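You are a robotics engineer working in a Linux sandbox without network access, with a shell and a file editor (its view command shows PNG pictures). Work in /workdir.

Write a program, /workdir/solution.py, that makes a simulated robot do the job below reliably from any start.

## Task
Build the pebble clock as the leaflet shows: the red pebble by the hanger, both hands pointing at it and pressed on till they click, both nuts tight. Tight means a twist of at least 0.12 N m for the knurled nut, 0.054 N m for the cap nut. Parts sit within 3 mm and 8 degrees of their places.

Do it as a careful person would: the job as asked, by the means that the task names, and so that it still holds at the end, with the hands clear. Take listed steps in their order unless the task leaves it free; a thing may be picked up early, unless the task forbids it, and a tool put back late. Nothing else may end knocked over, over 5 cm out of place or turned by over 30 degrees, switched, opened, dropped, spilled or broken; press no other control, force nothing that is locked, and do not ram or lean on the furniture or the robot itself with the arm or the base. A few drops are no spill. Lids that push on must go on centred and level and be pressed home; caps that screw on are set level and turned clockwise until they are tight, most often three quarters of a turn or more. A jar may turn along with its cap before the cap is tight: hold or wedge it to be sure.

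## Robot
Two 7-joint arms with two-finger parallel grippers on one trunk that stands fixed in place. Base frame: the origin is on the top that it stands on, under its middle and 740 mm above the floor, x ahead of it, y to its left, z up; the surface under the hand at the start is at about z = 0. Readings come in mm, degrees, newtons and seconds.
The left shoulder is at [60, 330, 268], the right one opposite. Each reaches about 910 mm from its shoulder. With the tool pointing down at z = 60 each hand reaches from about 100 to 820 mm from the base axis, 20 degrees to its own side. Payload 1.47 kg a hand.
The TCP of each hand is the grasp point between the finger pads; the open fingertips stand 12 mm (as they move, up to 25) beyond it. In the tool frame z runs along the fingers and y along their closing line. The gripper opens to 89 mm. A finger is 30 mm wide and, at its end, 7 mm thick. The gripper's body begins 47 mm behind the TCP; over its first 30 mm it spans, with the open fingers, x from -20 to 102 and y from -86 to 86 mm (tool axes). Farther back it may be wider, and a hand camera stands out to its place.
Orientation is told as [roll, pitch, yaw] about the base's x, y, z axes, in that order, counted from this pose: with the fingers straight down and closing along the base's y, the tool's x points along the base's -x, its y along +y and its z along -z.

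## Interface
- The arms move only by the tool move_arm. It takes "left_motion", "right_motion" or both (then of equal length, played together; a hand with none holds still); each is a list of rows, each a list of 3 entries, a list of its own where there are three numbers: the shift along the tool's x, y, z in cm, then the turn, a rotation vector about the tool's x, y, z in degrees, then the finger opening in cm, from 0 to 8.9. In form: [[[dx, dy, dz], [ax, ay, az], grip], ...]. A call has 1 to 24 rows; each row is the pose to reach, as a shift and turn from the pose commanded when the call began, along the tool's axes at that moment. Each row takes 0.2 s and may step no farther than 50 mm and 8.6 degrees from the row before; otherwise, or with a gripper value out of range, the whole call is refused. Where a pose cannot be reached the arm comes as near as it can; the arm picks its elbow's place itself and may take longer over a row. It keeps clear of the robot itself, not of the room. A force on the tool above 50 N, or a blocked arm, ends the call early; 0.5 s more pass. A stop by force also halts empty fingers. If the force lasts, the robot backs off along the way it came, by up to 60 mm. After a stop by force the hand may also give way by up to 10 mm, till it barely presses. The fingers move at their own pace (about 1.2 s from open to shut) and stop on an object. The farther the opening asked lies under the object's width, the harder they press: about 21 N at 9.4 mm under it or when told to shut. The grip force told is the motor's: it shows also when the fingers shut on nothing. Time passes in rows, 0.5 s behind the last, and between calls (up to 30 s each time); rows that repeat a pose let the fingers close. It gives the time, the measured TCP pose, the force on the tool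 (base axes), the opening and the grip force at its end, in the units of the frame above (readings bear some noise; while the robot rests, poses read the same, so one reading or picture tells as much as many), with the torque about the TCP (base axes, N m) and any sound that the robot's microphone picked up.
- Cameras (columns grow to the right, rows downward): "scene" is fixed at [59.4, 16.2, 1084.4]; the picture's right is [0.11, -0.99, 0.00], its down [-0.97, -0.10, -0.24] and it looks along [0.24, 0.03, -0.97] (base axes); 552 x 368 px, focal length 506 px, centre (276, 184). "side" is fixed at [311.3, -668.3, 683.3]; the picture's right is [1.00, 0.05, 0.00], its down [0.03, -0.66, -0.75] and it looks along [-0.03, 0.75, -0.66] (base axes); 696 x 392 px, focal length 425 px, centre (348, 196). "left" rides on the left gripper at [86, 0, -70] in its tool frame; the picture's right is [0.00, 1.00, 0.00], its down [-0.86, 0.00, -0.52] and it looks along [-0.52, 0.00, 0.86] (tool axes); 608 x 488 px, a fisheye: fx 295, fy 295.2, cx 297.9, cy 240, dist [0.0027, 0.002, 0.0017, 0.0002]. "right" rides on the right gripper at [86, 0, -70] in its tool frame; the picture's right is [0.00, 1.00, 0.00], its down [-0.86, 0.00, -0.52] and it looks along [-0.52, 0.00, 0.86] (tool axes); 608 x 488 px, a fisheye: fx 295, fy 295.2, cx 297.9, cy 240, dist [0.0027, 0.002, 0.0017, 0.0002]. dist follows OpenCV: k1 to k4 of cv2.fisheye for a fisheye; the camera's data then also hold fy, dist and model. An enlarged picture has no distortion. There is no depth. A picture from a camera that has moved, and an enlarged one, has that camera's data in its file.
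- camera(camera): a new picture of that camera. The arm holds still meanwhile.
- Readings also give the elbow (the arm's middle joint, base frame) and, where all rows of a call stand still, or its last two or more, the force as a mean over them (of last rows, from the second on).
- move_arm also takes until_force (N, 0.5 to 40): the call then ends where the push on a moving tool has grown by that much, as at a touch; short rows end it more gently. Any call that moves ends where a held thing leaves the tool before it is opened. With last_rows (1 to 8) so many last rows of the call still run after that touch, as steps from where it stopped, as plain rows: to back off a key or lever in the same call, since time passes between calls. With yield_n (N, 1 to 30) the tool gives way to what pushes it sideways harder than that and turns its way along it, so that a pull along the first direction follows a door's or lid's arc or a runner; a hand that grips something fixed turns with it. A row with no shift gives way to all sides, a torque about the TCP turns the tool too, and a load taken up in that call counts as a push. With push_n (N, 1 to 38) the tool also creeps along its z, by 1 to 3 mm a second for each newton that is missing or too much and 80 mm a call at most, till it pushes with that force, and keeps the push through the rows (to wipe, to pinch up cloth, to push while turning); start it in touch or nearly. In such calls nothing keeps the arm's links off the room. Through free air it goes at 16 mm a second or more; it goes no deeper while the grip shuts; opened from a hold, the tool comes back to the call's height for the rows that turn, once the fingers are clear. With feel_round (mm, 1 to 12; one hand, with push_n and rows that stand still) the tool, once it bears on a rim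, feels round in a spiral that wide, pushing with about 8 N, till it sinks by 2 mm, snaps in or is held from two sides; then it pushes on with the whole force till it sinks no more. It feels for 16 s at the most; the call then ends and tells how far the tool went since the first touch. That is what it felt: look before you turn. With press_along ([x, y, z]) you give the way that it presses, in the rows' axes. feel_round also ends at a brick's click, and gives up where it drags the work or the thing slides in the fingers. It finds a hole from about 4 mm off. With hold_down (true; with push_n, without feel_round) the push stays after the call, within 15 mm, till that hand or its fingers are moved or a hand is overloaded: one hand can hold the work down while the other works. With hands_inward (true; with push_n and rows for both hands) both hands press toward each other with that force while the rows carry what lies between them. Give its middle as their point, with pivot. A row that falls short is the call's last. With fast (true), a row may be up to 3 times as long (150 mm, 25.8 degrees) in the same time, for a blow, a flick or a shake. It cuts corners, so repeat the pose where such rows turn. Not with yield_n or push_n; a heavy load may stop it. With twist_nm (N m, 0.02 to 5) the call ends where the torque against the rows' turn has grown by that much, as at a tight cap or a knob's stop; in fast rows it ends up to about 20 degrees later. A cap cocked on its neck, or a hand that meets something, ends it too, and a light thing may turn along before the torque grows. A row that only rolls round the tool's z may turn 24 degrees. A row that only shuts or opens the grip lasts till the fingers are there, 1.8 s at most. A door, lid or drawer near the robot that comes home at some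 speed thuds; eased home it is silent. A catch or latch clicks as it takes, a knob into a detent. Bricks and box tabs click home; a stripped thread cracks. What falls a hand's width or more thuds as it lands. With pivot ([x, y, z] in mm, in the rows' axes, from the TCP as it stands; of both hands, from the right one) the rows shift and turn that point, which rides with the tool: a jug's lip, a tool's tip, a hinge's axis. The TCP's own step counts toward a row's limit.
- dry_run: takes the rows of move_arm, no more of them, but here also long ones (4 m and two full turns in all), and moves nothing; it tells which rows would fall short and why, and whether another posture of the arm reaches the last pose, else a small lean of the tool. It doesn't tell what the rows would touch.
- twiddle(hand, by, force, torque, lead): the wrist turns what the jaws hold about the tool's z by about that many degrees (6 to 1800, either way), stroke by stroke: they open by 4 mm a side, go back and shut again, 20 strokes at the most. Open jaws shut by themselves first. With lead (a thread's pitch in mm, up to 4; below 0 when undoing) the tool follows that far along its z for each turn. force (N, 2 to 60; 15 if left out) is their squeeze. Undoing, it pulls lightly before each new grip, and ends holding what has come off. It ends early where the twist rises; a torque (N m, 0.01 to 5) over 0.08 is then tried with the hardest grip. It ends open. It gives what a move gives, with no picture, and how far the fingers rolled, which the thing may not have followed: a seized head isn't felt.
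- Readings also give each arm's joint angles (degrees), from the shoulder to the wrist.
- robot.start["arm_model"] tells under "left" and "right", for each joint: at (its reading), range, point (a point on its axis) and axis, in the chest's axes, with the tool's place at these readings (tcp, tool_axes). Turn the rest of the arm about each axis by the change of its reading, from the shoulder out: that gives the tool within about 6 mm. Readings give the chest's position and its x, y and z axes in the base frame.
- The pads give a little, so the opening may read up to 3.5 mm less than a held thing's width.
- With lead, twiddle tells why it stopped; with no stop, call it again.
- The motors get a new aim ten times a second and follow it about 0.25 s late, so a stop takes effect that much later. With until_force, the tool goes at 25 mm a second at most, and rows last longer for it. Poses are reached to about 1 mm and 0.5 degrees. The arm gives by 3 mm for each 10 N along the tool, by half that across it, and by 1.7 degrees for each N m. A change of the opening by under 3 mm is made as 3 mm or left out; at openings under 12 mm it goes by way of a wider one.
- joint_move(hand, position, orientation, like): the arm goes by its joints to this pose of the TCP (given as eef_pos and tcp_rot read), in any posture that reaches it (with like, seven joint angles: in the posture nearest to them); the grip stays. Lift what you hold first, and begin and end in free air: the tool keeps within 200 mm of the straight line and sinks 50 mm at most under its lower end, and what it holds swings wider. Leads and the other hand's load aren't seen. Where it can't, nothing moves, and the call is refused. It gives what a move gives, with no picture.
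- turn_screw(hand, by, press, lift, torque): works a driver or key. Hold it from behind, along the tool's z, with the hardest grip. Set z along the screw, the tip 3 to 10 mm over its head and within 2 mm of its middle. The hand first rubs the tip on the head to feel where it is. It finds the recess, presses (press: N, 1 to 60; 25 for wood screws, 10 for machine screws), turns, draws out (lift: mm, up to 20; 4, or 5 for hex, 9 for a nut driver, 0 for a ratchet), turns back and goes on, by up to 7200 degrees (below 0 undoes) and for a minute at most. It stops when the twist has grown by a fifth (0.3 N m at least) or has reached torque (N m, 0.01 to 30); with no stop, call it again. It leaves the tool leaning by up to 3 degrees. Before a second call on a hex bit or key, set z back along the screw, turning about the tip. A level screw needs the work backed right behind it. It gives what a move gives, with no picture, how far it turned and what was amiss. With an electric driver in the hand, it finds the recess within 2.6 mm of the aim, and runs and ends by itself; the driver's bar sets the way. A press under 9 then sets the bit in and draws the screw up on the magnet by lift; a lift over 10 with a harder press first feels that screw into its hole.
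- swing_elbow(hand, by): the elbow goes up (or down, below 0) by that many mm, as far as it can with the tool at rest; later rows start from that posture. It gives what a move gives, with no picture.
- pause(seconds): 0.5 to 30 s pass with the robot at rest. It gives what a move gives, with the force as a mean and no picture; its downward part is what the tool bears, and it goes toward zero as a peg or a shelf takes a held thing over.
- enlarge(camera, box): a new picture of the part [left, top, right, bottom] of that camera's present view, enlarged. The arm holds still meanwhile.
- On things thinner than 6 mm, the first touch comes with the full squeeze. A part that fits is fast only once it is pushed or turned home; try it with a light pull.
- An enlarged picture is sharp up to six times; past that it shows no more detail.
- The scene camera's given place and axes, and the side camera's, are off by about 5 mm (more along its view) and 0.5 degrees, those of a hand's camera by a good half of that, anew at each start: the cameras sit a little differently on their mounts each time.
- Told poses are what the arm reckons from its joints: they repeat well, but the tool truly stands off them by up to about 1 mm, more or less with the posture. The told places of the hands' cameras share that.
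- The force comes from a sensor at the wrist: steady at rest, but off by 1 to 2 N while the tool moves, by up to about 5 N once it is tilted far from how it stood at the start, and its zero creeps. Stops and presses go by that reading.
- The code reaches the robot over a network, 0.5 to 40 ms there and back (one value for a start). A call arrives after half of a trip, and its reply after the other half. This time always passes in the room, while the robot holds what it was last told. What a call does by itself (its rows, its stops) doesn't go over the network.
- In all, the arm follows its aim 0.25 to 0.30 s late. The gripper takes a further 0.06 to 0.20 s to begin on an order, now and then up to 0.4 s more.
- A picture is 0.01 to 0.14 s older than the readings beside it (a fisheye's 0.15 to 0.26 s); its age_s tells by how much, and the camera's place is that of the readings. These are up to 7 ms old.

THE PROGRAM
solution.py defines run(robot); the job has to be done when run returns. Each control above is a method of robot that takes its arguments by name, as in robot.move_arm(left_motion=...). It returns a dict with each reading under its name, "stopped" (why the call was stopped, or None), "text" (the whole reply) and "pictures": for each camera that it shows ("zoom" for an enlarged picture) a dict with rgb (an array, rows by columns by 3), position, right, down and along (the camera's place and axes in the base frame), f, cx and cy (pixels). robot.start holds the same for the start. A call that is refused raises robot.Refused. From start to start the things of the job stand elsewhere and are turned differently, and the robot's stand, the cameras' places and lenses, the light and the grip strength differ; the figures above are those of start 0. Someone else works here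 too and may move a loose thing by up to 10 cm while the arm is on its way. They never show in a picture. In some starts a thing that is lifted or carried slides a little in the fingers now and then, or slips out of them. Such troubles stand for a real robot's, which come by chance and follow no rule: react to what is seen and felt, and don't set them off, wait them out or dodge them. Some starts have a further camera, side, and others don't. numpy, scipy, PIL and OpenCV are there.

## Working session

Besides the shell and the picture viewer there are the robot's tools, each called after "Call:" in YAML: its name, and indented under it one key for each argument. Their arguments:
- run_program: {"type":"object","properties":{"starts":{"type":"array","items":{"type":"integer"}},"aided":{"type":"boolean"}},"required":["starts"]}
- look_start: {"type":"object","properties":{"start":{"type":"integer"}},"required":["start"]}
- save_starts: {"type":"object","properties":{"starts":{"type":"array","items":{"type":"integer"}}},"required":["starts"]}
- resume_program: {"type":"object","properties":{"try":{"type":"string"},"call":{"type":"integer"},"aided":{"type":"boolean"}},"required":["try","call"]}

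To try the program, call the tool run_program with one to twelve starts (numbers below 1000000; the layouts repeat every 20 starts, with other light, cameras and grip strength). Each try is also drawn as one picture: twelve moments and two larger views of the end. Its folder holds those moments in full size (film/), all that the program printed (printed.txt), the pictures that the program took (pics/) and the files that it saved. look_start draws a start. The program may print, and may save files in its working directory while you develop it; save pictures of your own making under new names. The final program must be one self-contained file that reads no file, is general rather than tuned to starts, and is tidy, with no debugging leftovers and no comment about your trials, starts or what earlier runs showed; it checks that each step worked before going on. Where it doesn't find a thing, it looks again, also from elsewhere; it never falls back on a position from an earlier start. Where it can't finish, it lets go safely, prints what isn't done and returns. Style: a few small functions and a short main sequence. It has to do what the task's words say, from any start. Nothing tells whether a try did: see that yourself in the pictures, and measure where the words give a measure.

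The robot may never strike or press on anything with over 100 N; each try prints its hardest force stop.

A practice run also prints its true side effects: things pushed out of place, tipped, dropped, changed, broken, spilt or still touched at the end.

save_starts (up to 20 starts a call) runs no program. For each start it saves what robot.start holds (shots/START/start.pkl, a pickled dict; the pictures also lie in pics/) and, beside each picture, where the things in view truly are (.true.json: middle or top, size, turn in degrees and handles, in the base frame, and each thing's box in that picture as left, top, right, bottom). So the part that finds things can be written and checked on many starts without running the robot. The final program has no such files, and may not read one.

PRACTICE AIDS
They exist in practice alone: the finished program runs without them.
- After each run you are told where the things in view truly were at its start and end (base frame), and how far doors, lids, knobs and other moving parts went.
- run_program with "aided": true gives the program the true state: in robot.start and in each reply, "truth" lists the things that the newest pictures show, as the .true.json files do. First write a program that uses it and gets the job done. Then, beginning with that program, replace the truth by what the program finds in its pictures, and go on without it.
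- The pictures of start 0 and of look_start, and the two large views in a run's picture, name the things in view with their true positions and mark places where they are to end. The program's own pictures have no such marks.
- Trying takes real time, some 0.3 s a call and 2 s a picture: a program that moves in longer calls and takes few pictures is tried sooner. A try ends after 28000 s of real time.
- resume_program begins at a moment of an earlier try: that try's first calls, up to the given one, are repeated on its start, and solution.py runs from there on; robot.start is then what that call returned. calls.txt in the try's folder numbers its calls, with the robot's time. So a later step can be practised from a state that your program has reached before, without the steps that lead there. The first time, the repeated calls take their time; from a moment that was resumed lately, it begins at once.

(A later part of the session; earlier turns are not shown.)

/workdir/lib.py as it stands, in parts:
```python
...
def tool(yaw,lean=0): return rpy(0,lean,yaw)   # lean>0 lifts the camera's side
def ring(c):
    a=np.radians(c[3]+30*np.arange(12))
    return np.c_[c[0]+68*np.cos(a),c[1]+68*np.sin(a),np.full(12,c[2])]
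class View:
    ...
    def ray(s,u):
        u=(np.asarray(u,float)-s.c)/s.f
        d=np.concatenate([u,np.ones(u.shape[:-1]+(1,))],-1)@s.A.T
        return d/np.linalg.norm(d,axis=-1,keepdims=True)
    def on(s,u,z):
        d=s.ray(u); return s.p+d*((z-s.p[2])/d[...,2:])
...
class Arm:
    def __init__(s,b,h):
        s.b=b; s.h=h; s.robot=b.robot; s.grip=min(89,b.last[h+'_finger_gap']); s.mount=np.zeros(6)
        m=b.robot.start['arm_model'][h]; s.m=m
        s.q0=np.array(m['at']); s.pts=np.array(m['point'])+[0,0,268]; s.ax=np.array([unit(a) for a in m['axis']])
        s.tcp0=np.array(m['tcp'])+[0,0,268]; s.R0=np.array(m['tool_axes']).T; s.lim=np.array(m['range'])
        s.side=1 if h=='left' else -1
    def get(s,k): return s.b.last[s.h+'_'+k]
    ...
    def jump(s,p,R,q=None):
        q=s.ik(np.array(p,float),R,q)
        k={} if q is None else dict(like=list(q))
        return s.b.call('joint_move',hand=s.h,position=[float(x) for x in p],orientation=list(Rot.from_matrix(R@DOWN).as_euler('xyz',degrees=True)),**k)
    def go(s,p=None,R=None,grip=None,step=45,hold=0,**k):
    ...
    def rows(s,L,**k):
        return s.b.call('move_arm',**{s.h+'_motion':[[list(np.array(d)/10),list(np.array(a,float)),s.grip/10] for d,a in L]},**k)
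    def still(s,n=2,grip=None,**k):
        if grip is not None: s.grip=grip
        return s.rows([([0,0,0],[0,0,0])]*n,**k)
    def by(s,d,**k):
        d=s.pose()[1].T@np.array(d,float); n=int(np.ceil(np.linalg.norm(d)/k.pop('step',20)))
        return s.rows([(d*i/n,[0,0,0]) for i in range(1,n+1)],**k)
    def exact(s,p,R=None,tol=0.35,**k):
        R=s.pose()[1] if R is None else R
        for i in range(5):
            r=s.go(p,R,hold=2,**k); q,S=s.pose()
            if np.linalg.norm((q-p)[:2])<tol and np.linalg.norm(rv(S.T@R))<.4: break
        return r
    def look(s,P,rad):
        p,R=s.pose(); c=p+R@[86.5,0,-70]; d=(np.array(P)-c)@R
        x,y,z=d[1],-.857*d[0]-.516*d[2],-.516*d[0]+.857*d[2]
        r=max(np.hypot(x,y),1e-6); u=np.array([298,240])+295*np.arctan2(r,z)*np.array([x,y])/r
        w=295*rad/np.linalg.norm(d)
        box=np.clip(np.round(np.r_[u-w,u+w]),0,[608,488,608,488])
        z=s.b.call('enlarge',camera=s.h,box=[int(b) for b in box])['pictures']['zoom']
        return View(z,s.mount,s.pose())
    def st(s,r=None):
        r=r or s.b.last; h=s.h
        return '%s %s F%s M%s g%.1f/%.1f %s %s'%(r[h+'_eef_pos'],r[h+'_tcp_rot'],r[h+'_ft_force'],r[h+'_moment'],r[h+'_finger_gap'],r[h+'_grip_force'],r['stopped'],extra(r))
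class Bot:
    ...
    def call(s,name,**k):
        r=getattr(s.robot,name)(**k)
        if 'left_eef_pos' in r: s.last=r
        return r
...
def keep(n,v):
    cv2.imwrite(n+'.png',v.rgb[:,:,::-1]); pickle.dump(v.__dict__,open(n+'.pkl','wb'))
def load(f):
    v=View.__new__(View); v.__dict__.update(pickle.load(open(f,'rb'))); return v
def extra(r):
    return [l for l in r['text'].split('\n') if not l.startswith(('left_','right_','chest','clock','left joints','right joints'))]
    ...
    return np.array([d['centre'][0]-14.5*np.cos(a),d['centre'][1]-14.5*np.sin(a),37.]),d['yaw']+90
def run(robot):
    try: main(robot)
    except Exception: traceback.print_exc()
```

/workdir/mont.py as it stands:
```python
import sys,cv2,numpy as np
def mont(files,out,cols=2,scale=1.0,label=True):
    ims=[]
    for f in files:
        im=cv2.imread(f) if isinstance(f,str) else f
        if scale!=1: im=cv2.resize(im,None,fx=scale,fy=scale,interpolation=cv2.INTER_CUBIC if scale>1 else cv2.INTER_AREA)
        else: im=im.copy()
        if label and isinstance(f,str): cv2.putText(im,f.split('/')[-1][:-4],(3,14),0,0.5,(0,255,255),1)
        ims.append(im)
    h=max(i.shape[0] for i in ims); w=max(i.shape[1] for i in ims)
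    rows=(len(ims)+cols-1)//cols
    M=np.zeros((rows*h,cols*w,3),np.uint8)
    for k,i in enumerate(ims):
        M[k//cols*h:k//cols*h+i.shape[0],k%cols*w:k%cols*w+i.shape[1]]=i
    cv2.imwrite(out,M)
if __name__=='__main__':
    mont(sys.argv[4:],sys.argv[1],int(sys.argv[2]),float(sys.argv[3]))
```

View /workdir/v/a.png

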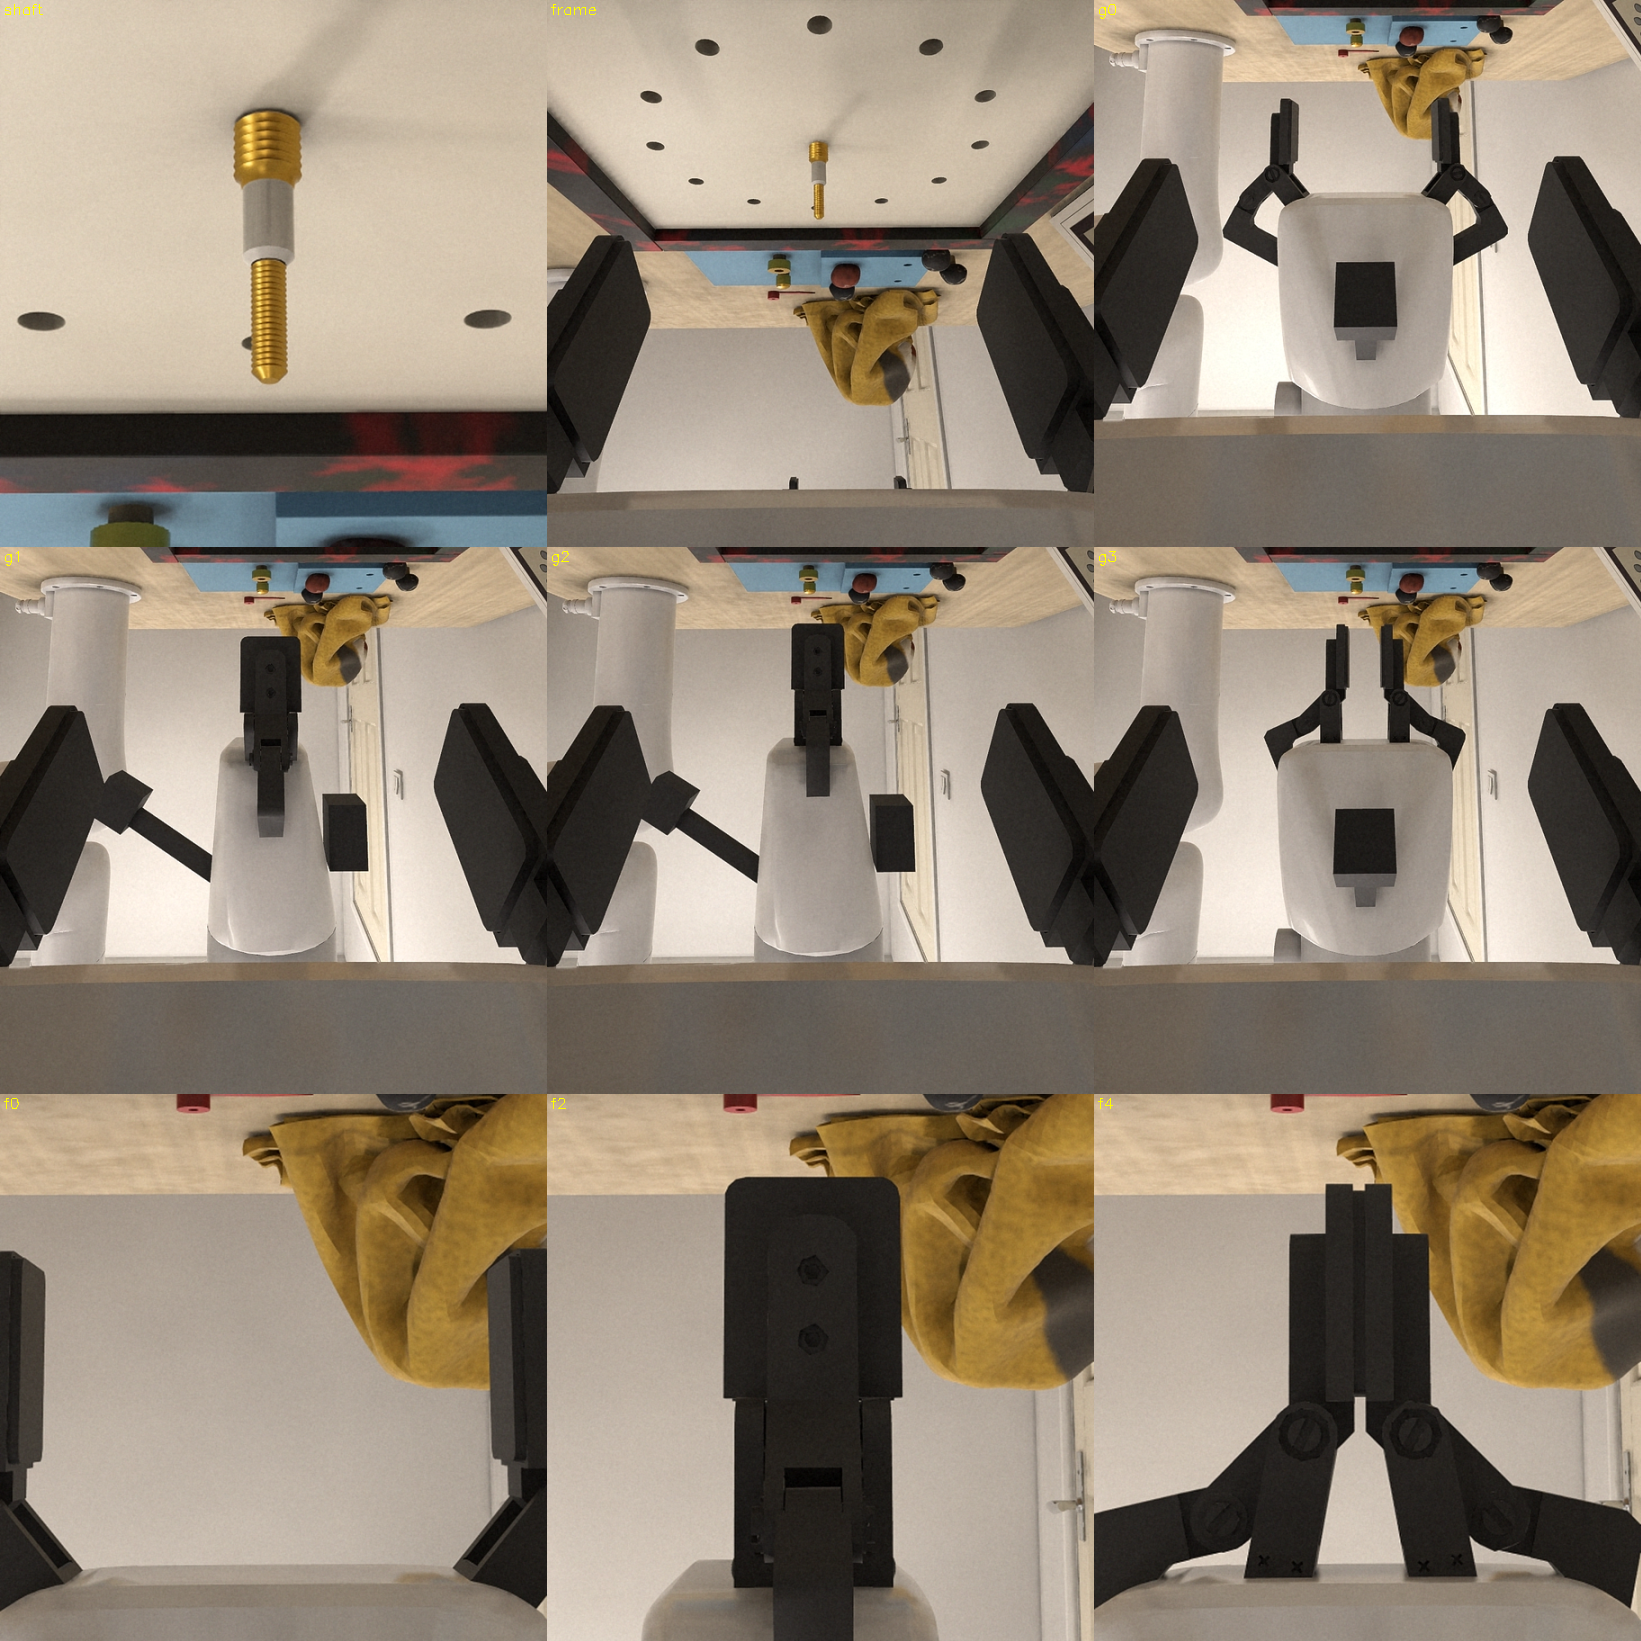

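```bash
cd /workdir; cat > m1.py <<'E'
from lib import *
d='runs/007_start9/'
D,DL,ml,mr=pickle.load(open(d+'cal.pkl','rb'))
def onplane(v,u,y):
    r=v.ray(np.array(u,float)/.9); return v.p+r*(y-v.p[1])/r[1]
v=load(d+'shaft.pkl')
for n,u in dict(tip=(269,383),tipbase_l=(251,368),tipbase_r=(288,368),w_l=(244,250),w_r=(294,250),w0_l=(244,185),b_l=(234,168),b_r=(302,168),b0_l=(234,125),b0_r=(301,125)).items():
    print(n,np.round(onplane(v,u,DL[1])-[DL[0],DL[1],0],1))
v=load(d+'frame.pkl')
for n,u in dict(inner_bot=(760-547,228),inner_top=(760-547,241)).items(): print(n,np.round(v.on(np.array(u)/.9,33.8)-[DL[0],DL[1],0],1), np.round(onplane(v,u,DL[1]-98),1))
print('outer top',np.round(onplane(v,(760-547,250),DL[1]-120),1))
def tl(v,u,y=-20): return np.round(onplane(v,u,y)-[299.8,y,129.6],1)
v=load(d+'f2.pkl'); print('f2',[tl(v,(u[0]-547,u[1]-1094),-20+17).tolist() for u in [(726,1178),(900,1178),(724,1398),(902,1398),(768,1240),(812,1215),(735,1585)]])
v=load(d+'f4.pkl'); print('f4',[tl(v,(u[0]-1094,u[1]-1094),-5).tolist() for u in [(1326,1185),(1392,1185),(1290,1235),(1428,1235),(1290,1400)]])
v=load(d+'g0.pkl'); print('g0',[tl(v,(u[0]-1094,u[1]),-10).tolist() for u in [(1281,99),(1298,105),(1271,115),(1264,172),(1238,203),(1223,235),(1278,265),(1282,205),(1278,330)]])
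v=load(d+'g3.pkl'); print('g3',[tl(v,(u[0]-1094,u[1]-547),-10).tolist() for u in [(1337,625),(1326,640),(1321,700),(1295,718),(1265,737),(1278,768)]])
v=load(d+'g2.pkl'); print('g2',[tl(v,(u[0]-547,u[1]-547),-20).tolist() for u in [(652,800),(668,771),(700,793),(683,833),(758,880),(768,760),(757,930),(868,760),(882,930),(870,795),(915,800),(915,870)]])
E
python3 m1.py
cat > e6.py <<'E'
def main(robot):
    b=Bot(robot); L,R=b.L,b.R
    D=np.array([325.6,37.94,33.34,29.16]); R.mount=np.array([-0.53, -2.7, -4.57, 0.3, -0.23, 0.32]); L.mount=np.array([0.61, 1.15, -2.61, -0.14, 0.39, 0.03])
    R.go([330,-100,260])
    L.jump([300,200,130],tool(-90,-40))
    N=np.array([290,-208,18.])
    R.jump(N+[0,0,110],tool(-90)); R.still(3,grip=35); R.still(3)
    v=R.look(N,25); keep('n0',v)
    hsv=cv2.cvtColor(v.rgb,cv2.COLOR_RGB2HSV); m=((hsv[...,0]>12)&(hsv[...,0]<26)&(hsv[...,1]>120)).astype(np.uint8)
    c=max(cv2.findContours(m,cv2.RETR_EXTERNAL,cv2.CHAIN_APPROX_NONE)[0],key=cv2.contourArea)[:,0]
    (x,y),r=cv2.minEnclosingCircle(v.on(c,22)[:,:2].astype(np.float32)); print('nut',x,y,r)
    R.exact([x,y,60]); R.exact([x,y,14+24]); print(R.st())
    R.still(1,grip=10); print(R.st())
    R.by([0,0,20]); R.go([x,y,120]); print(R.st())
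    R.exact([D[0],D[1],71+24]); print(R.st())
    keep('n1',L.look([D[0],D[1],60],40)); keep('n2',R.look([D[0],D[1],70],30))
    R.by([0,0,-40],until_force=4); print(R.st())
    keep('n3',L.look([D[0],D[1],50],40))
    r=R.still(5,push_n=5,feel_round=2); print(R.st())
    keep('n4',L.look([D[0],D[1],50],40))
    for i in range(2):
        r=b.call('twiddle',hand='right',by=1800,force=20,torque=0.16,lead=1.0); print(R.st(),r['clock'])
        keep('n%d'%(5+i),L.look([D[0],D[1],50],40))
E
cat lib.py e6.py > solution.py
```

```text
tip [ 0.4  0.  66.4]
tipbase_l [-1.6  0.  64.7]
tipbase_r [ 2.5  0.  64.7]
w_l [-2.4  0.  50.2]
w_r [ 3.3  0.  50.3]
w0_l [-2.4  0.  41.8]
b_l [-3.6  0.  39.5]
b_r [ 4.4  0.  39.5]
b0_l [-3.6 -0.  33.6]
b0_r [ 4.4  0.  33.7]
inner_bot [-35.1 -99.1  33.8] [291.4 -61.   34.2]
inner_top [ -37.8 -123.9   33.8] [291.8 -61.   42.4]
outer top [289.3 -83.   41.1]
f2 [[-15.1, 0.0, -24.6], [16.7, 0.0, -24.6], [-15.1, 0.0, 15.2], [16.7, 0.0, 15.3], [-7.4, 0.0, -13.2], [0.6, 0.0, -17.8], [-13.0, 0.0, 47.7]]
f4 [[-5.5, 0.0, -23.7], [6.6, 0.0, -23.7], [-12.1, 0.0, -14.4], [13.2, 0.0, -14.4], [-11.9, 0.0, 15.5]]
g0 [[-51.3, 0.0, -11.6], [-40.7, 0.0, -7.9], [-57.2, 0.0, -1.7], [-60.4, 0.0, 32.9], [-75.3, 0.0, 51.1], [-83.4, 0.0, 69.5], [-50.4, 0.0, 86.6], [-48.9, 0.0, 52.3], [-49.4, 0.0, 122.4]]
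g3 [[-16.6, 0.0, -24.9], [-23.4, 0.0, -15.4], [-26.0, 0.0, 21.6], [-41.6, 0.0, 32.3], [-59.4, 0.0, 43.5], [-51.1, 0.0, 61.6]]
g2 [[-100.5, 0.0, 81.8], [-91.6, -0.0, 64.7], [-71.4, 0.0, 77.8], [-80.8, 0.0, 101.0], [-35.0, 0.0, 127.7], [-30.1, 0.0, 58.4], [-35.0, 0.0, 155.2], [32.0, 0.0, 58.6], [38.6, 0.0, 155.7], [32.9, 0.0, 79.4], [60.5, 0.0, 82.5], [59.2, 0.0, 122.7]]
```

Call:
run_program:
  starts: [9]
  aided: true

```text
start 9: the program ran to its end; ended at 170 s after 31 calls; force stops 0; side effects: none; picture: runs/008_start9/film.png
truly, at the start (base frame, mm): clock dial middle [341.0, 37.0, 33.0], turned -91.0 degrees; pegged pebble middle [350.0, -200.0, 24.0], turned -152.0 degrees; pegged pebble middle [264.0, 366.0, 23.0], turned 85.0 degrees; pegged pebble middle [264.0, 310.0, 23.0], turned -155.0 degrees; pegged pebble middle [350.0, -260.0, 24.0], turned 14.0 degrees; pegged pebble middle [264.0, 254.0, 23.0], turned 43.0 degrees; pegged pebble middle [320.0, 366.0, 23.0], turned -129.0 degrees; pegged pebble middle [421.0, -158.0, 22.0], turned 92.0 degrees; pegged pebble middle [320.0, 310.0, 23.0], turned -136.0 degrees; pegged pebble middle [320.0, 254.0, 23.0], turned 129.0 degrees; pegged pebble middle [458.0, -240.0, 14.0], turned 17.0 degrees; pegged pebble middle [376.0, 366.0, 23.0], turned 177.0 degrees; pegged pebble middle [376.0, 310.0, 23.0], turned -177.0 degrees; knurled nut middle [290.0, -208.0, 18.0], turned 90.0 degrees; hour hand middle [241.0, -125.0, 10.0], turned -17.0 degrees; minute hand middle [290.0, -396.0, 5.0], turned -93.0 degrees
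truly, at the end (base frame, mm): clock dial middle [341.0, 37.0, 33.0], turned -91.0 degrees; pegged pebble middle [349.0, -200.0, 24.0], turned -152.0 degrees; pegged pebble middle [264.0, 366.0, 23.0], turned 85.0 degrees; pegged pebble middle [264.0, 310.0, 23.0], turned -155.0 degrees; pegged pebble middle [350.0, -260.0, 24.0], turned 14.0 degrees; pegged pebble middle [264.0, 254.0, 23.0], turned 43.0 degrees; pegged pebble middle [320.0, 366.0, 23.0], turned -129.0 degrees; pegged pebble middle [421.0, -158.0, 22.0], turned 92.0 degrees; pegged pebble middle [320.0, 310.0, 23.0], turned -136.0 degrees; pegged pebble middle [320.0, 254.0, 23.0], turned 129.0 degrees; pegged pebble middle [458.0, -240.0, 14.0], turned 17.0 degrees; pegged pebble middle [376.0, 366.0, 23.0], turned 177.0 degrees; pegged pebble middle [376.0, 310.0, 23.0], turned -177.0 degrees; knurled nut middle [326.0, 37.0, 39.0], turned -122.0 degrees; hour hand middle [241.0, -125.0, 10.0], turned -17.0 degrees; minute hand middle [290.0, -396.0, 5.0], turned -93.0 degrees
nut 289.13665771484375 -206.64505004882812 10.457411766052246
[289.7, -206.5, 38.2] [0.0, -0.1, -89.9] F[0.0, 0.0, 0.0] M[-0.01, 0.01, 0.0] g35.3/0.0 None []
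[289.7, -206.5, 38.1] [0.0, -0.1, -89.9] F[-0.1, -0.1, 0.1] M[0.0, -0.01, 0.0] g20.9/26.8 None []
[289.7, -206.3, 120.0] [0.0, -0.1, -89.9] F[-0.1, 0.0, -0.1] M[0.01, -0.01, 0.0] g20.9/26.6 None []
[325.7, 38.2, 95.3] [0.0, -0.1, -89.9] F[0.1, -0.1, -0.2] M[0.0, 0.01, 0.01] g20.9/26.4 None []
[326.3, 37.6, 65.7] [0.1, -0.1, -90.0] F[0.2, 0.1, 0.5] M[0.0, -0.03, 0.0] g20.9/26.7 stopped in row 2 (right hand): the force on the tool changed by as much as was asked; the commanded pose now lies on the row's line, as far along as the tool got ["stopped in row 2 (right hand): the force on the tool changed by as much as was asked; the commanded pose now lies on the row's line, as far along as the tool got"]
[326.5, 37.6, 65.1] [0.2, 0.2, -89.9] F[0.1, 2.2, 4.9] M[0.07, -0.06, 0.02] g20.9/26.8 None ['the right tool went since the first touch: [0.0, 0.0, -0.6]']
[326.2, 37.2, 61.6] [0.1, -0.7, 70.4] F[-0.1, -0.2, 0.1] M[0.02, -0.02, 0.0] g31.5/0.1 None ['fingers rolled: 1100.0', 'strokes: 7'] 109.5
[325.7, 36.2, 59.2] [-0.3, -0.1, 80.2] F[0.0, 0.1, -0.3] M[-0.03, 0.0, 0.01] g31.5/0.2 None ['fingers rolled: 890.0', 'strokes: 6'] 169.9
```

```bash
cd /workdir/runs/008_start9; python3 ../../mont.py ../../v/a.png 4 0.7 n?.png
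```

```text
(no output)
```

View /workdir/v/a.png

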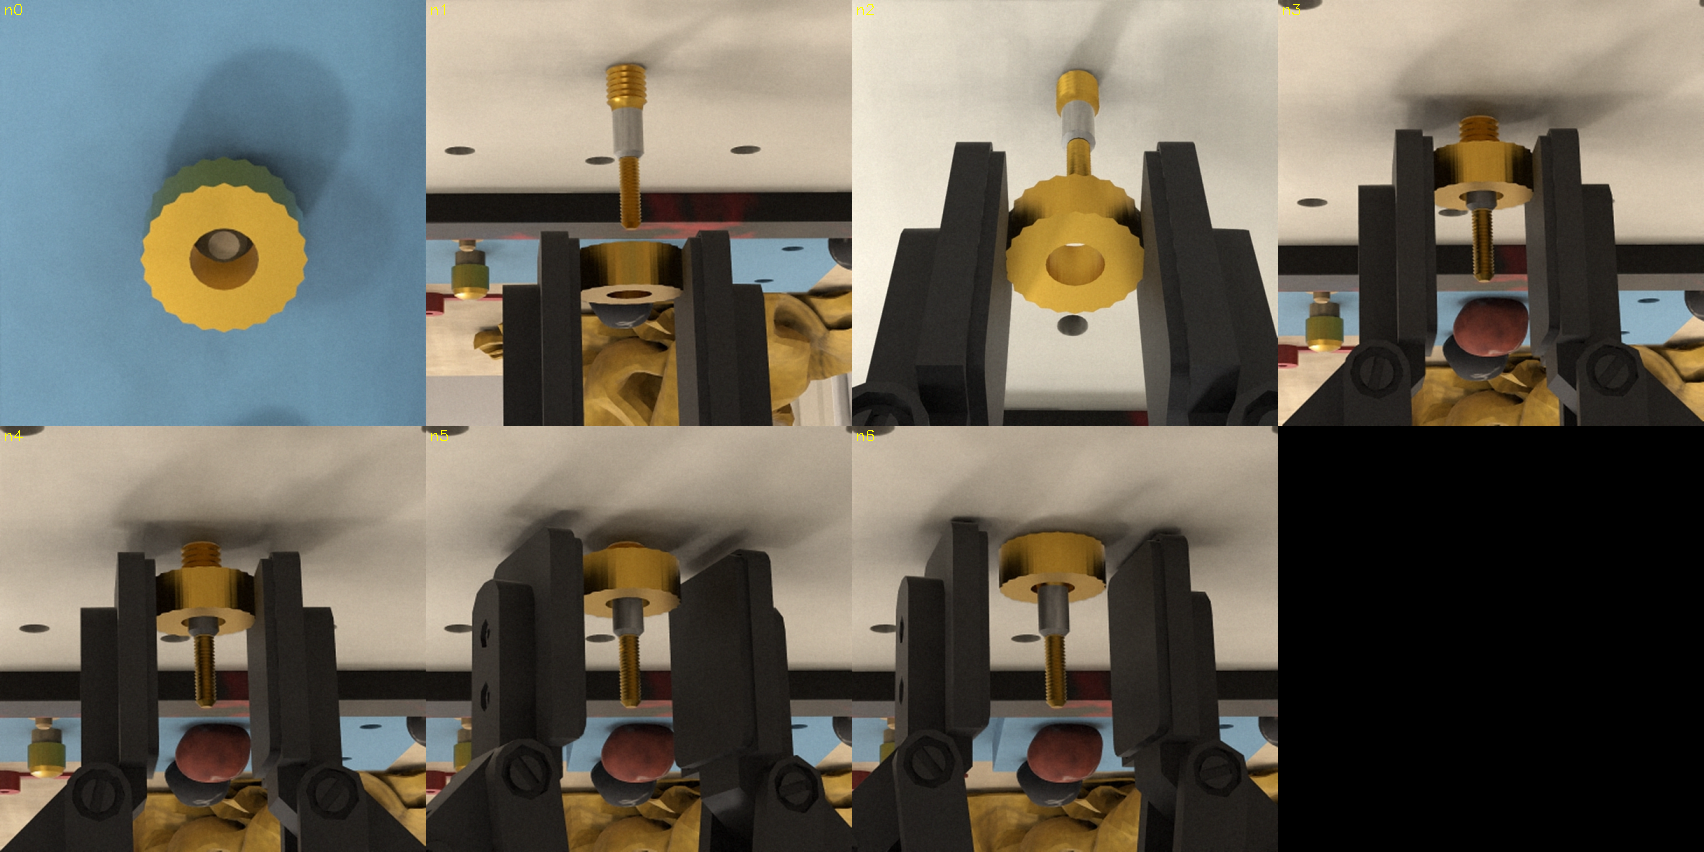

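```bash
cd /workdir; tail -5 runs/008_start9/calls.txt; cat > e7.py <<'E'
def main(robot):
    b=Bot(robot); L,R=b.L,b.R
    D=np.array([325.6,37.94,33.34,29.16]); R.mount=np.array([-0.53, -2.7, -4.57, 0.3, -0.23, 0.32]); L.mount=np.array([0.61, 1.15, -2.61, -0.14, 0.39, 0.03])
    print(list(robot.start))
    R.exact([D[0],D[1],62],tool(80)); print(R.st())
    for i in range(2):
        r=b.call('twiddle',hand='right',by=1800,force=20,torque=0.16,lead=1.25); print(R.st(),r['clock'],{k:v for k,v in r.items() if not k.startswith(('left','right','text','chest'))})
        keep('n%d'%(i),L.look([D[0],D[1],50],40))
    R.exact([D[0],D[1],61],tool(0)); R.still(1,grip=10); print(R.st())
    for i in range(6):
        R.rows([([0,0,0],[0,0,2])]*4); print(R.st())
    print([t for t in b.last['truth'] if 'nut' in t['name'] or 'dial' in t['name']])
E
sed -i "s/m=b.robot.start\['arm_model'\]\[h\]/m=(b.robot.start.get('arm_model') or MODEL)[h]/" lib.py
python3 - <<'E'
import pickle
d=pickle.load(open('shots/9/start.pkl','rb'))
open('lib.py','a').write('MODEL='+repr(d['arm_model'])+'\n')
E
cat lib.py e7.py > solution.py
```

```text
27 47.0 s enlarge
28 109.5 s twiddle
29 109.5 s enlarge
30 169.9 s twiddle
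31 169.9 s enlarge
```

Call:
resume_program:
  try: "008_start9"
  call: 31
  aided: true

```text
start 9: the program ran to its end; ended at 230 s after 21 calls; force stops 0; side effects: clock nut is still touched; picture: runs/009_start9/film.png
truly, at the start (base frame, mm): clock dial middle [341.0, 37.0, 33.0], turned -91.0 degrees; pegged pebble middle [350.0, -200.0, 24.0], turned -152.0 degrees; pegged pebble middle [264.0, 366.0, 23.0], turned 85.0 degrees; pegged pebble middle [264.0, 310.0, 23.0], turned -155.0 degrees; pegged pebble middle [350.0, -260.0, 24.0], turned 14.0 degrees; pegged pebble middle [264.0, 254.0, 23.0], turned 43.0 degrees; pegged pebble middle [320.0, 366.0, 23.0], turned -129.0 degrees; pegged pebble middle [421.0, -158.0, 22.0], turned 92.0 degrees; pegged pebble middle [320.0, 310.0, 23.0], turned -136.0 degrees; pegged pebble middle [320.0, 254.0, 23.0], turned 129.0 degrees; pegged pebble middle [458.0, -240.0, 14.0], turned 17.0 degrees; pegged pebble middle [376.0, 366.0, 23.0], turned 177.0 degrees; pegged pebble middle [376.0, 310.0, 23.0], turned -177.0 degrees; knurled nut middle [290.0, -208.0, 18.0], turned 90.0 degrees; hour hand middle [241.0, -125.0, 10.0], turned -17.0 degrees; minute hand middle [290.0, -396.0, 5.0], turned -93.0 degrees
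truly, at the end (base frame, mm): clock dial middle [341.0, 36.0, 33.0], turned -91.0 degrees; pegged pebble middle [349.0, -200.0, 24.0], turned -152.0 degrees; pegged pebble middle [264.0, 366.0, 23.0], turned 85.0 degrees; pegged pebble middle [264.0, 310.0, 23.0], turned -155.0 degrees; pegged pebble middle [350.0, -260.0, 24.0], turned 14.0 degrees; pegged pebble middle [264.0, 254.0, 23.0], turned 43.0 degrees; pegged pebble middle [320.0, 366.0, 23.0], turned -129.0 degrees; pegged pebble middle [421.0, -158.0, 22.0], turned 92.0 degrees; pegged pebble middle [320.0, 310.0, 23.0], turned -136.0 degrees; pegged pebble middle [320.0, 254.0, 23.0], turned 129.0 degrees; pegged pebble middle [458.0, -240.0, 14.0], turned 17.0 degrees; pegged pebble middle [376.0, 366.0, 23.0], turned 177.0 degrees; pegged pebble middle [376.0, 310.0, 23.0], turned -177.0 degrees; knurled nut middle [326.0, 37.0, 38.0], turned 87.0 degrees; hour hand middle [241.0, -125.0, 10.0], turned -17.0 degrees; minute hand middle [290.0, -396.0, 5.0], turned -93.0 degrees
0]}, {'name': 'pegged pebble', 'centre': [320.0, 366.0, 23.0], 'size': [22.0, 19.0, 26.0], 'yaw': -129.0, 'tilt': 0, 'foot_top_z': [10.0, 36.0]}, {'name': 'pegged pebble', 'centre': [421.0, -158.0, 22.0], 'size': [25.0, 23.0, 28.0], 'yaw': 92.0, 'tilt': 0, 'foot_top_z': [8.0, 36.0]}, {'name': 'pegged pebble', 'centre': [320.0, 310.0, 23.0], 'size': [22.0, 19.0, 26.0], 'yaw': -136.0, 'tilt': 0, 'foot_top_z': [10.0, 36.0]}, {'name': 'pegged pebble', 'centre': [320.0, 254.0, 23.0], 'size': [22.0, 19.0, 26.0], 'yaw': 129.0, 'tilt': 0, 'foot_top_z': [10.0, 36.0]}, {'name': 'pegged pebble', 'centre': [458.0, -240.0, 14.0], 'size': [25.0, 23.0, 28.0], 'yaw': 17.0, 'tilt': 0, 'foot_top_z': [0.0, 28.0]}, {'name': 'pegged pebble', 'centre':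 [376.0, 366.0, 23.0], 'size': [22.0, 19.0, 26.0], 'yaw': 177.0, 'tilt': 0, 'foot_top_z': [10.0, 36.0]}, {'name': 'pegged pebble', 'centre': [376.0, 310.0, 23.0], 'size': [22.0, 19.0, 26.0], 'yaw': -177.0, 'tilt': 0, 'foot_top_z': [10.0, 36.0]}, {'name': 'knurled nut', 'centre': [326.0, 37.0, 38.0], 'size': [21.0, 21.0, 8.0], 'yaw': 87.0, 'tilt': 0, 'foot_top_z': [34.0, 42.0]}, {'name': 'hour hand', 'centre': [241.0, -125.0, 10.0], 'size': [15.0, 46.0, 9.0], 'yaw': -17.0, 'tilt': 15, 'foot_top_z': [-1.0, 20.0]}, {'name': 'minute hand', 'centre': [290.0, -396.0, 5.0], 'size': [15.0, 62.0, 9.0], 'yaw': -93.0, 'tilt': 0, 'foot_top_z': [0.0, 9.0]}], 'pictures': {}}
[326.1, 36.5, 60.5] [0.0, -0.1, 11.7] F[-0.1, -2.8, 0.8] M[-0.06, -0.02, 0.03] g20.5/27.4 None []
[326.1, 36.5, 60.5] [0.0, -0.1, 11.7] F[-0.1, -2.8, 0.8] M[-0.06, -0.03, 0.04] g20.5/28.4 None []
[326.1, 36.5, 60.5] [0.0, -0.1, 11.7] F[-0.2, -2.7, 0.7] M[-0.07, -0.04, 0.04] g20.5/27.8 None []
[326.1, 36.5, 60.5] [0.0, 0.0, 11.7] F[-0.1, -2.8, 0.8] M[-0.07, -0.03, 0.05] g20.5/28.3 None []
[326.1, 36.5, 60.5] [0.0, 0.0, 11.7] F[-0.1, -2.8, 0.7] M[-0.06, -0.03, 0.05] g20.5/27.7 None []
[326.1, 36.5, 60.5] [0.0, 0.0, 11.7] F[-0.1, -2.7, 0.8] M[-0.08, -0.03, 0.05] g20.5/27.6 None []
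[326.1, 36.5, 60.5] [0.0, 0.0, 11.7] F[-0.1, -2.8, 0.7] M[-0.06, -0.04, 0.06] g20.5/27.5 None []
[{'name': 'clock dial', 'centre': [341.0, 36.0, 33.0], 'size': [240.0, 269.0, 66.0], 'yaw': -91.0, 'tilt': 0, 'foot_top_z': [0.0, 67.0]}, {'name': 'knurled nut', 'centre': [326.0, 37.0, 38.0], 'size': [21.0, 21.0, 8.0], 'yaw': 87.0, 'tilt': 0, 'foot_top_z': [34.0, 42.0]}, {'name': 'minute hand', 'centre': [290.0, -396.0, 5.0], 'size': [15.0, 62.0, 9.0], 'yaw': -93.0, 'tilt': 0, 'foot_top_z': [0.0, 9.0]}]
```

```bash
cd /workdir; cut -c1-420 runs/009_start9/printed.txt | head -6; cat runs/009_start9/calls.txt | tail -22 | tr '\n' ';'
```

```text
['stopped', 'text', 'clock', 'left_eef_pos', 'left_tcp_rot', 'left_ft_force', 'left_moment', 'left_finger_gap', 'left_grip_force', 'left_joint angles', 'left_elbow', 'right_eef_pos', 'right_tcp_rot', 'right_ft_force', 'right_moment', 'right_finger_gap', 'right_grip_force', 'right_joint angles', 'right_elbow', 'chest position', 'chest axes', '7.14 times; it has an f, cx and cy of its own', 'truth', 'pictures', 'arm_mo
[325.4, 37.0, 62.5] [0.1, -0.1, 80.1] F[0.1, 0.0, 0.0] M[-0.01, 0.01, 0.01] g31.5/0.0 None []
[326.2, 36.7, 62.3] [0.1, 0.1, 158.8] F[-0.1, 0.1, 0.4] M[-0.02, -0.02, 0.0] g29.6/0.1 the twist at the wrist rose to the torque asked for ['fingers rolled: 146.0', 'strokes: 3', 'stopped: the twist at the wrist rose to the torque asked for'] 199.8 {'stopped': 'the twist at the wrist rose to the torque asked for', 'clock': 199.8, 'fingers rolled': 146.0, 'strokes': 3, 'truth': [{'name': 'clock dial', 'centre': [341.0
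[326.5, 36.5, 62.2] [0.2, 0.2, 156.0] F[0.2, 0.2, 0.2] M[-0.02, 0.02, 0.01] g29.6/0.2 the twist at the wrist rose to the torque asked for ['fingers rolled: 1.0', 'strokes: 2', 'stopped: the twist at the wrist rose to the torque asked for'] 211.5 {'stopped': 'the twist at the wrist rose to the torque asked for', 'clock': 211.5, 'fingers rolled': 1.0, 'strokes': 2, 'truth': [{'name': 'clock dial', 'centre': [341.0, 36.
[326.1, 36.5, 60.5] [0.0, -0.1, 11.7] F[-0.1, -2.8, 0.8] M[-0.06, -0.02, 0.03] g20.5/27.4 None []
[326.1, 36.5, 60.5] [0.0, -0.1, 11.7] F[-0.1, -2.8, 0.8] M[-0.06, -0.03, 0.04] g20.5/28.4 None []
31 169.9 s enlarge;32 171.1 s move_arm;33 172.2 s move_arm;34 173.4 s move_arm;35 174.5 s move_arm;36 175.7 s move_arm;37 199.8 s twiddle;38 199.8 s enlarge;39 211.5 s twiddle;40 211.5 s enlarge;41 216.5 s move_arm;42 218.0 s move_arm;43 218.7 s move_arm;44 219.5 s move_arm;45 220.2 s move_arm;46 221.6 s move_arm;47 222.9 s move_arm;48 224.3 s move_arm;49 225.6 s move_arm;50 226.9 s move_arm;51 228.3 s move_arm;52 229.6 s move_arm;
```

```bash
cd /workdir; python3 - <<'E'
s=open('lib.py').read()
s=s.replace("""def run(robot):
    try: main(robot)
    except Exception: traceback.print_exc()
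""","""def run(robot):
    import contextlib
    t0=time.time()
    with open('log.txt','w') as f, contextlib.redirect_stdout(f):
        try: main(robot)
        except Exception: traceback.print_exc(file=f)
        print('real',time.time()-t0)
""")
s=s.replace("r[h+'_grip_force'],r['stopped'],extra(r))","r[h+'_grip_force'],'',[e[:110] for e in extra(r)])")
open('lib.py','w').write(s)
E
cat > e8.py <<'E'
def tr(b,P):
    T=[t for t in b.last.get('truth',[]) if np.linalg.norm(np.array(t['centre'])-P)<25 and 'dial' not in t['name']]
    return [(t['centre'],t['yaw'],t['tilt']) for t in T]
def main(robot):
    b=Bot(robot); L,R=b.L,b.R
    D=np.array([325.6,37.94,33.34,29.16]); R.mount=np.array([-0.53, -2.7, -4.57, 0.3, -0.23, 0.32]); L.mount=np.array([0.61, 1.15, -2.61, -0.14, 0.39, 0.03])
    H=ring(D)
    R.go([330,-100,260])
    L.jump([326,190,125],tool(-90,-40))
    for k,(P,tip,hole,off,feel) in enumerate([([458,-239,14],14,8,0,0),([349.5,-199,24],24,10,1.2,0),([349.5,-259,24],24,6,2.5,4),([421,-157,22],22,4,1.5,3)]):
        P=np.array(P,float)
        R.jump(P+[0,0,110],tool(-90)); R.still(3,grip=36); R.still(3)
        keep('a%d'%k,R.look(P,22)); print(k,'before',tr(b,P))
        R.exact([P[0],P[1],70]); R.exact([P[0],P[1],tip+24]); 
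        R.still(1,grip=10); print(R.st())
        keep('b%d'%k,R.look(P,22)); print('gripped',tr(b,P))
        R.by([0,0,20]); R.go([P[0],P[1],120]); print(R.st())
        h=H[hole]; az=np.degrees(np.arctan2(h[1]-D[1],h[0]-D[0])); yaw=(az+90+200)%180-200
        R.jump([326,-20,120],tool(-90)); R.still(3)
        keep('c%d'%k,L.look([326,-20,95],25)); keep('d%d'%k,R.look([326,-20,95],22)); print('held',tr(b,np.array([326,-20,96])))
        R.jump([h[0]+off,h[1],100],tool(yaw)); R.exact([h[0]+off,h[1],76]); print(R.st())
        keep('e%d'%k,R.look(h+[0,0,12],22))
        R.by([0,0,-14],until_force=5); print('down',R.st())
        if feel: R.still(5,push_n=10,feel_round=feel); print('feel',R.st())
        else: R.still(10,push_n=10); print('push',R.st())
        R.still(1,grip=32); R.by([0,0,50]); R.still(2)
        keep('f%d'%k,R.look(h+[0,0,8],22)); print('end',h.round(1),tr(b,h))
E
cat lib.py e8.py > solution.py
```

```text
(no output)
```

Call:
run_program:
  starts: [9]
  aided: true

```text
start 9: the program ran to its end; ended at 137 s after 117 calls; force stops 0; side effects: none; picture: runs/010_start9/film.png
truly, at the start (base frame, mm): clock dial middle [341.0, 37.0, 33.0], turned -91.0 degrees; pegged pebble middle [350.0, -200.0, 24.0], turned -152.0 degrees; pegged pebble middle [264.0, 366.0, 23.0], turned 85.0 degrees; pegged pebble middle [264.0, 310.0, 23.0], turned -155.0 degrees; pegged pebble middle [350.0, -260.0, 24.0], turned 14.0 degrees; pegged pebble middle [264.0, 254.0, 23.0], turned 43.0 degrees; pegged pebble middle [320.0, 366.0, 23.0], turned -129.0 degrees; pegged pebble middle [421.0, -158.0, 22.0], turned 92.0 degrees; pegged pebble middle [320.0, 310.0, 23.0], turned -136.0 degrees; pegged pebble middle [320.0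, 254.0, 23.0], turned 129.0 degrees; pegged pebble middle [458.0, -240.0, 14.0], turned 17.0 degrees; pegged pebble middle [376.0, 366.0, 23.0], turned 177.0 degrees; pegged pebble middle [376.0, 310.0, 23.0], turned -177.0 degrees; knurled nut middle [290.0, -208.0, 18.0], turned 90.0 degrees; hour hand middle [241.0, -125.0, 10.0], turned -17.0 degrees; minute hand middle [290.0, -396.0, 5.0], turned -93.0 degrees
truly, at the end (base frame, mm): clock dial middle [343.0, 36.0, 33.0], turned -91.0 degrees; pegged pebble middle [386.0, 2.0, 38.0], turned 177.0 degrees; pegged pebble middle [264.0, 366.0, 23.0], turned 85.0 degrees; pegged pebble middle [264.0, 310.0, 23.0], turned -155.0 degrees; pegged pebble middle [268.0, 3.0, 38.0], turned 44.0 degrees; pegged pebble middle [264.0, 254.0, 23.0], turned 43.0 degrees; pegged pebble middle [320.0, 366.0, 23.0], turned -129.0 degrees; pegged pebble middle [269.0, 71.0, 38.0], turned 63.0 degrees; pegged pebble middle [320.0, 310.0, 23.0], turned -136.0 degrees; pegged pebble middle [320.0, 254.0, 23.0], turned 129.0 degrees; pegged pebble middle [327.0, -30.0, 38.0], turned -75.0 degrees; pegged pebble middle [376.0, 366.0, 23.0], turned 177.0 degrees; pegged pebble middle [376.0, 310.0, 23.0], turned -177.0 degrees; knurled nut middle [289.0, -208.0, 18.0], turned 90.0 degrees; hour hand middle [239.0, -125.0, 10.0], turned -18.0 degrees; minute hand middle [290.0, -396.0, 5.0], turned -93.0 degrees
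```

```bash
cd /workdir/runs/010_start9; cat log.txt; python3 ../../mont.py ../../v/a.png 6 0.45 [a-f]0.png [a-f]1.png [a-f]2.png [a-f]3.png
```

```text
0 before [([458.0, -240.0, 14.0], 17.0, 0)]
[458.1, -239.2, 37.7] [0.1, -0.2, -90.1] F[0.0, -0.1, -0.1] M[0.01, 0.01, 0.0] g24.3/28.0  []
gripped [([458.0, -240.0, 14.0], 16.0, 1)]
[458.0, -239.5, 120.1] [0.1, -0.2, -90.2] F[-0.1, -0.2, -0.3] M[0.03, -0.02, 0.0] g24.3/27.8  []
held [([326.0, -20.0, 96.0], 16.0, 1)]
[325.2, -29.9, 75.4] [0.1, 0.0, 178.7] F[-0.1, 0.0, 0.1] M[-0.01, -0.02, 0.0] g24.3/28.0  []
down [325.9, -29.9, 70.3] [0.1, 0.0, 178.7] F[0.7, -0.9, -0.6] M[0.0, -0.04, 0.01] g24.3/27.2  ['stopped in row 1 (right hand): the force on the tool changed by as much as was asked; the commanded pose now l']
push [325.9, -29.9, 61.5] [0.2, 0.1, 178.7] F[-0.3, -3.7, 9.3] M[-0.16, 0.01, 0.01] g24.3/28.4  []
end [324.6 -30.1  33.3] [([325.0, -30.0, 38.0], -75.0, 0)]
1 before [([350.0, -200.0, 24.0], -152.0, 0)]
[349.2, -199.0, 47.9] [0.2, 0.1, -90.1] F[0.2, -0.1, 0.3] M[0.03, -0.01, 0.0] g25.8/27.7  []
gripped [([349.0, -200.0, 24.0], -152.0, 1)]
[349.5, -198.9, 119.2] [0.2, 0.1, -90.2] F[-0.2, 0.0, -0.2] M[0.0, -0.03, 0.0] g25.8/27.4  []
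held [([325.0, -21.0, 96.0], -152.0, 1)]
[385.0, 3.2, 76.6] [-0.4, -0.4, -120.7] F[0.0, -0.1, -0.1] M[0.02, 0.0, 0.0] g25.8/28.0  []
down [385.5, 3.1, 63.0] [-0.3, -0.3, -120.8] F[2.4, -0.1, 0.4] M[0.02, -0.06, 0.01] g25.8/27.8  []
push [385.7, 3.4, 61.5] [-0.3, -0.3, -120.8] F[-1.0, -3.5, 10.6] M[-0.08, -0.02, -0.01] g25.8/28.3  []
end [384.    3.1  33.3] [([384.0, 3.0, 38.0], 177.0, 0)]
2 before [([349.0, -260.0, 24.0], 14.0, 0)]
[349.7, -259.0, 47.7] [-0.2, 0.0, -90.0] F[-0.1, -0.1, 0.7] M[0.02, -0.01, 0.01] g24.3/27.9  []
gripped [([349.0, -260.0, 24.0], 15.0, 2)]
[348.9, -259.2, 120.0] [-0.1, 0.0, -90.0] F[-0.1, -0.2, 0.0] M[0.02, -0.01, 0.0] g24.3/28.4  []
held [([326.0, -21.0, 96.0], 15.0, 2)]
[269.7, 4.1, 75.9] [0.1, -0.1, -61.0] F[-0.1, 0.0, 0.1] M[0.0, -0.01, 0.0] g24.3/28.3  []
down [269.8, 4.4, 71.5] [0.1, -0.1, -61.0] F[-0.2, -0.1, 0.8] M[0.0, -0.02, 0.01] g24.3/27.8  ['stopped in row 1 (right hand): the force on the tool changed by as much as was asked; the commanded pose now l']
feel [265.6, 3.8, 61.4] [0.8, -0.3, -60.9] F[0.1, -0.6, 1.4] M[-0.02, -0.03, 0.01] g24.3/27.6  ['the right tool went since the first touch: [-4.1, -1.0, -10.0]', 'stopped in row 5 (right hand): it sank and bears again, or is held from two sides; the commanded pose is now t']
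end [266.2   4.8  33.3] [([266.0, 3.0, 38.0], 44.0, 0)]
3 before [([419.0, -158.0, 22.0], 92.0, 0)]
[421.0, -157.0, 45.8] [0.2, -0.1, -89.9] F[-0.1, -0.1, 0.4] M[0.01, -0.02, 0.01] g22.4/28.0  []
gripped [([421.0, -158.0, 22.0], 92.0, 3)]
[420.7, -157.5, 119.7] [0.2, -0.1, -89.9] F[0.0, 0.1, -0.3] M[-0.01, -0.01, 0.0] g22.4/27.8  []
held [([326.0, -21.0, 97.0], 92.0, 3)]
[268.8, 73.1, 76.0] [0.1, 0.0, -121.1] F[-0.2, 0.0, 0.1] M[0.0, -0.03, 0.01] g22.4/28.0  []
down [269.0, 72.3, 70.7] [0.1, 0.0, -121.1] F[0.0, 0.1, 0.0] M[-0.01, 0.0, 0.01] g22.4/28.0  ['stopped in row 1 (right hand): the force on the tool changed by as much as was asked; the commanded pose now l']
feel [270.5, 71.4, 62.0] [-0.5, 0.2, -120.4] F[0.6, -1.0, 1.2] M[-0.02, -0.04, 0.0] g22.4/27.5  ['the right tool went since the first touch: [1.3, -1.3, 0.0]', 'stopped in row 5 (right hand): it sank and bears again, or is held from two sides; the commanded pose is now t']
end [267.2  72.8  33.3] [([269.0, 71.0, 38.0], 63.0, 0)]
real 94.65761232376099
```

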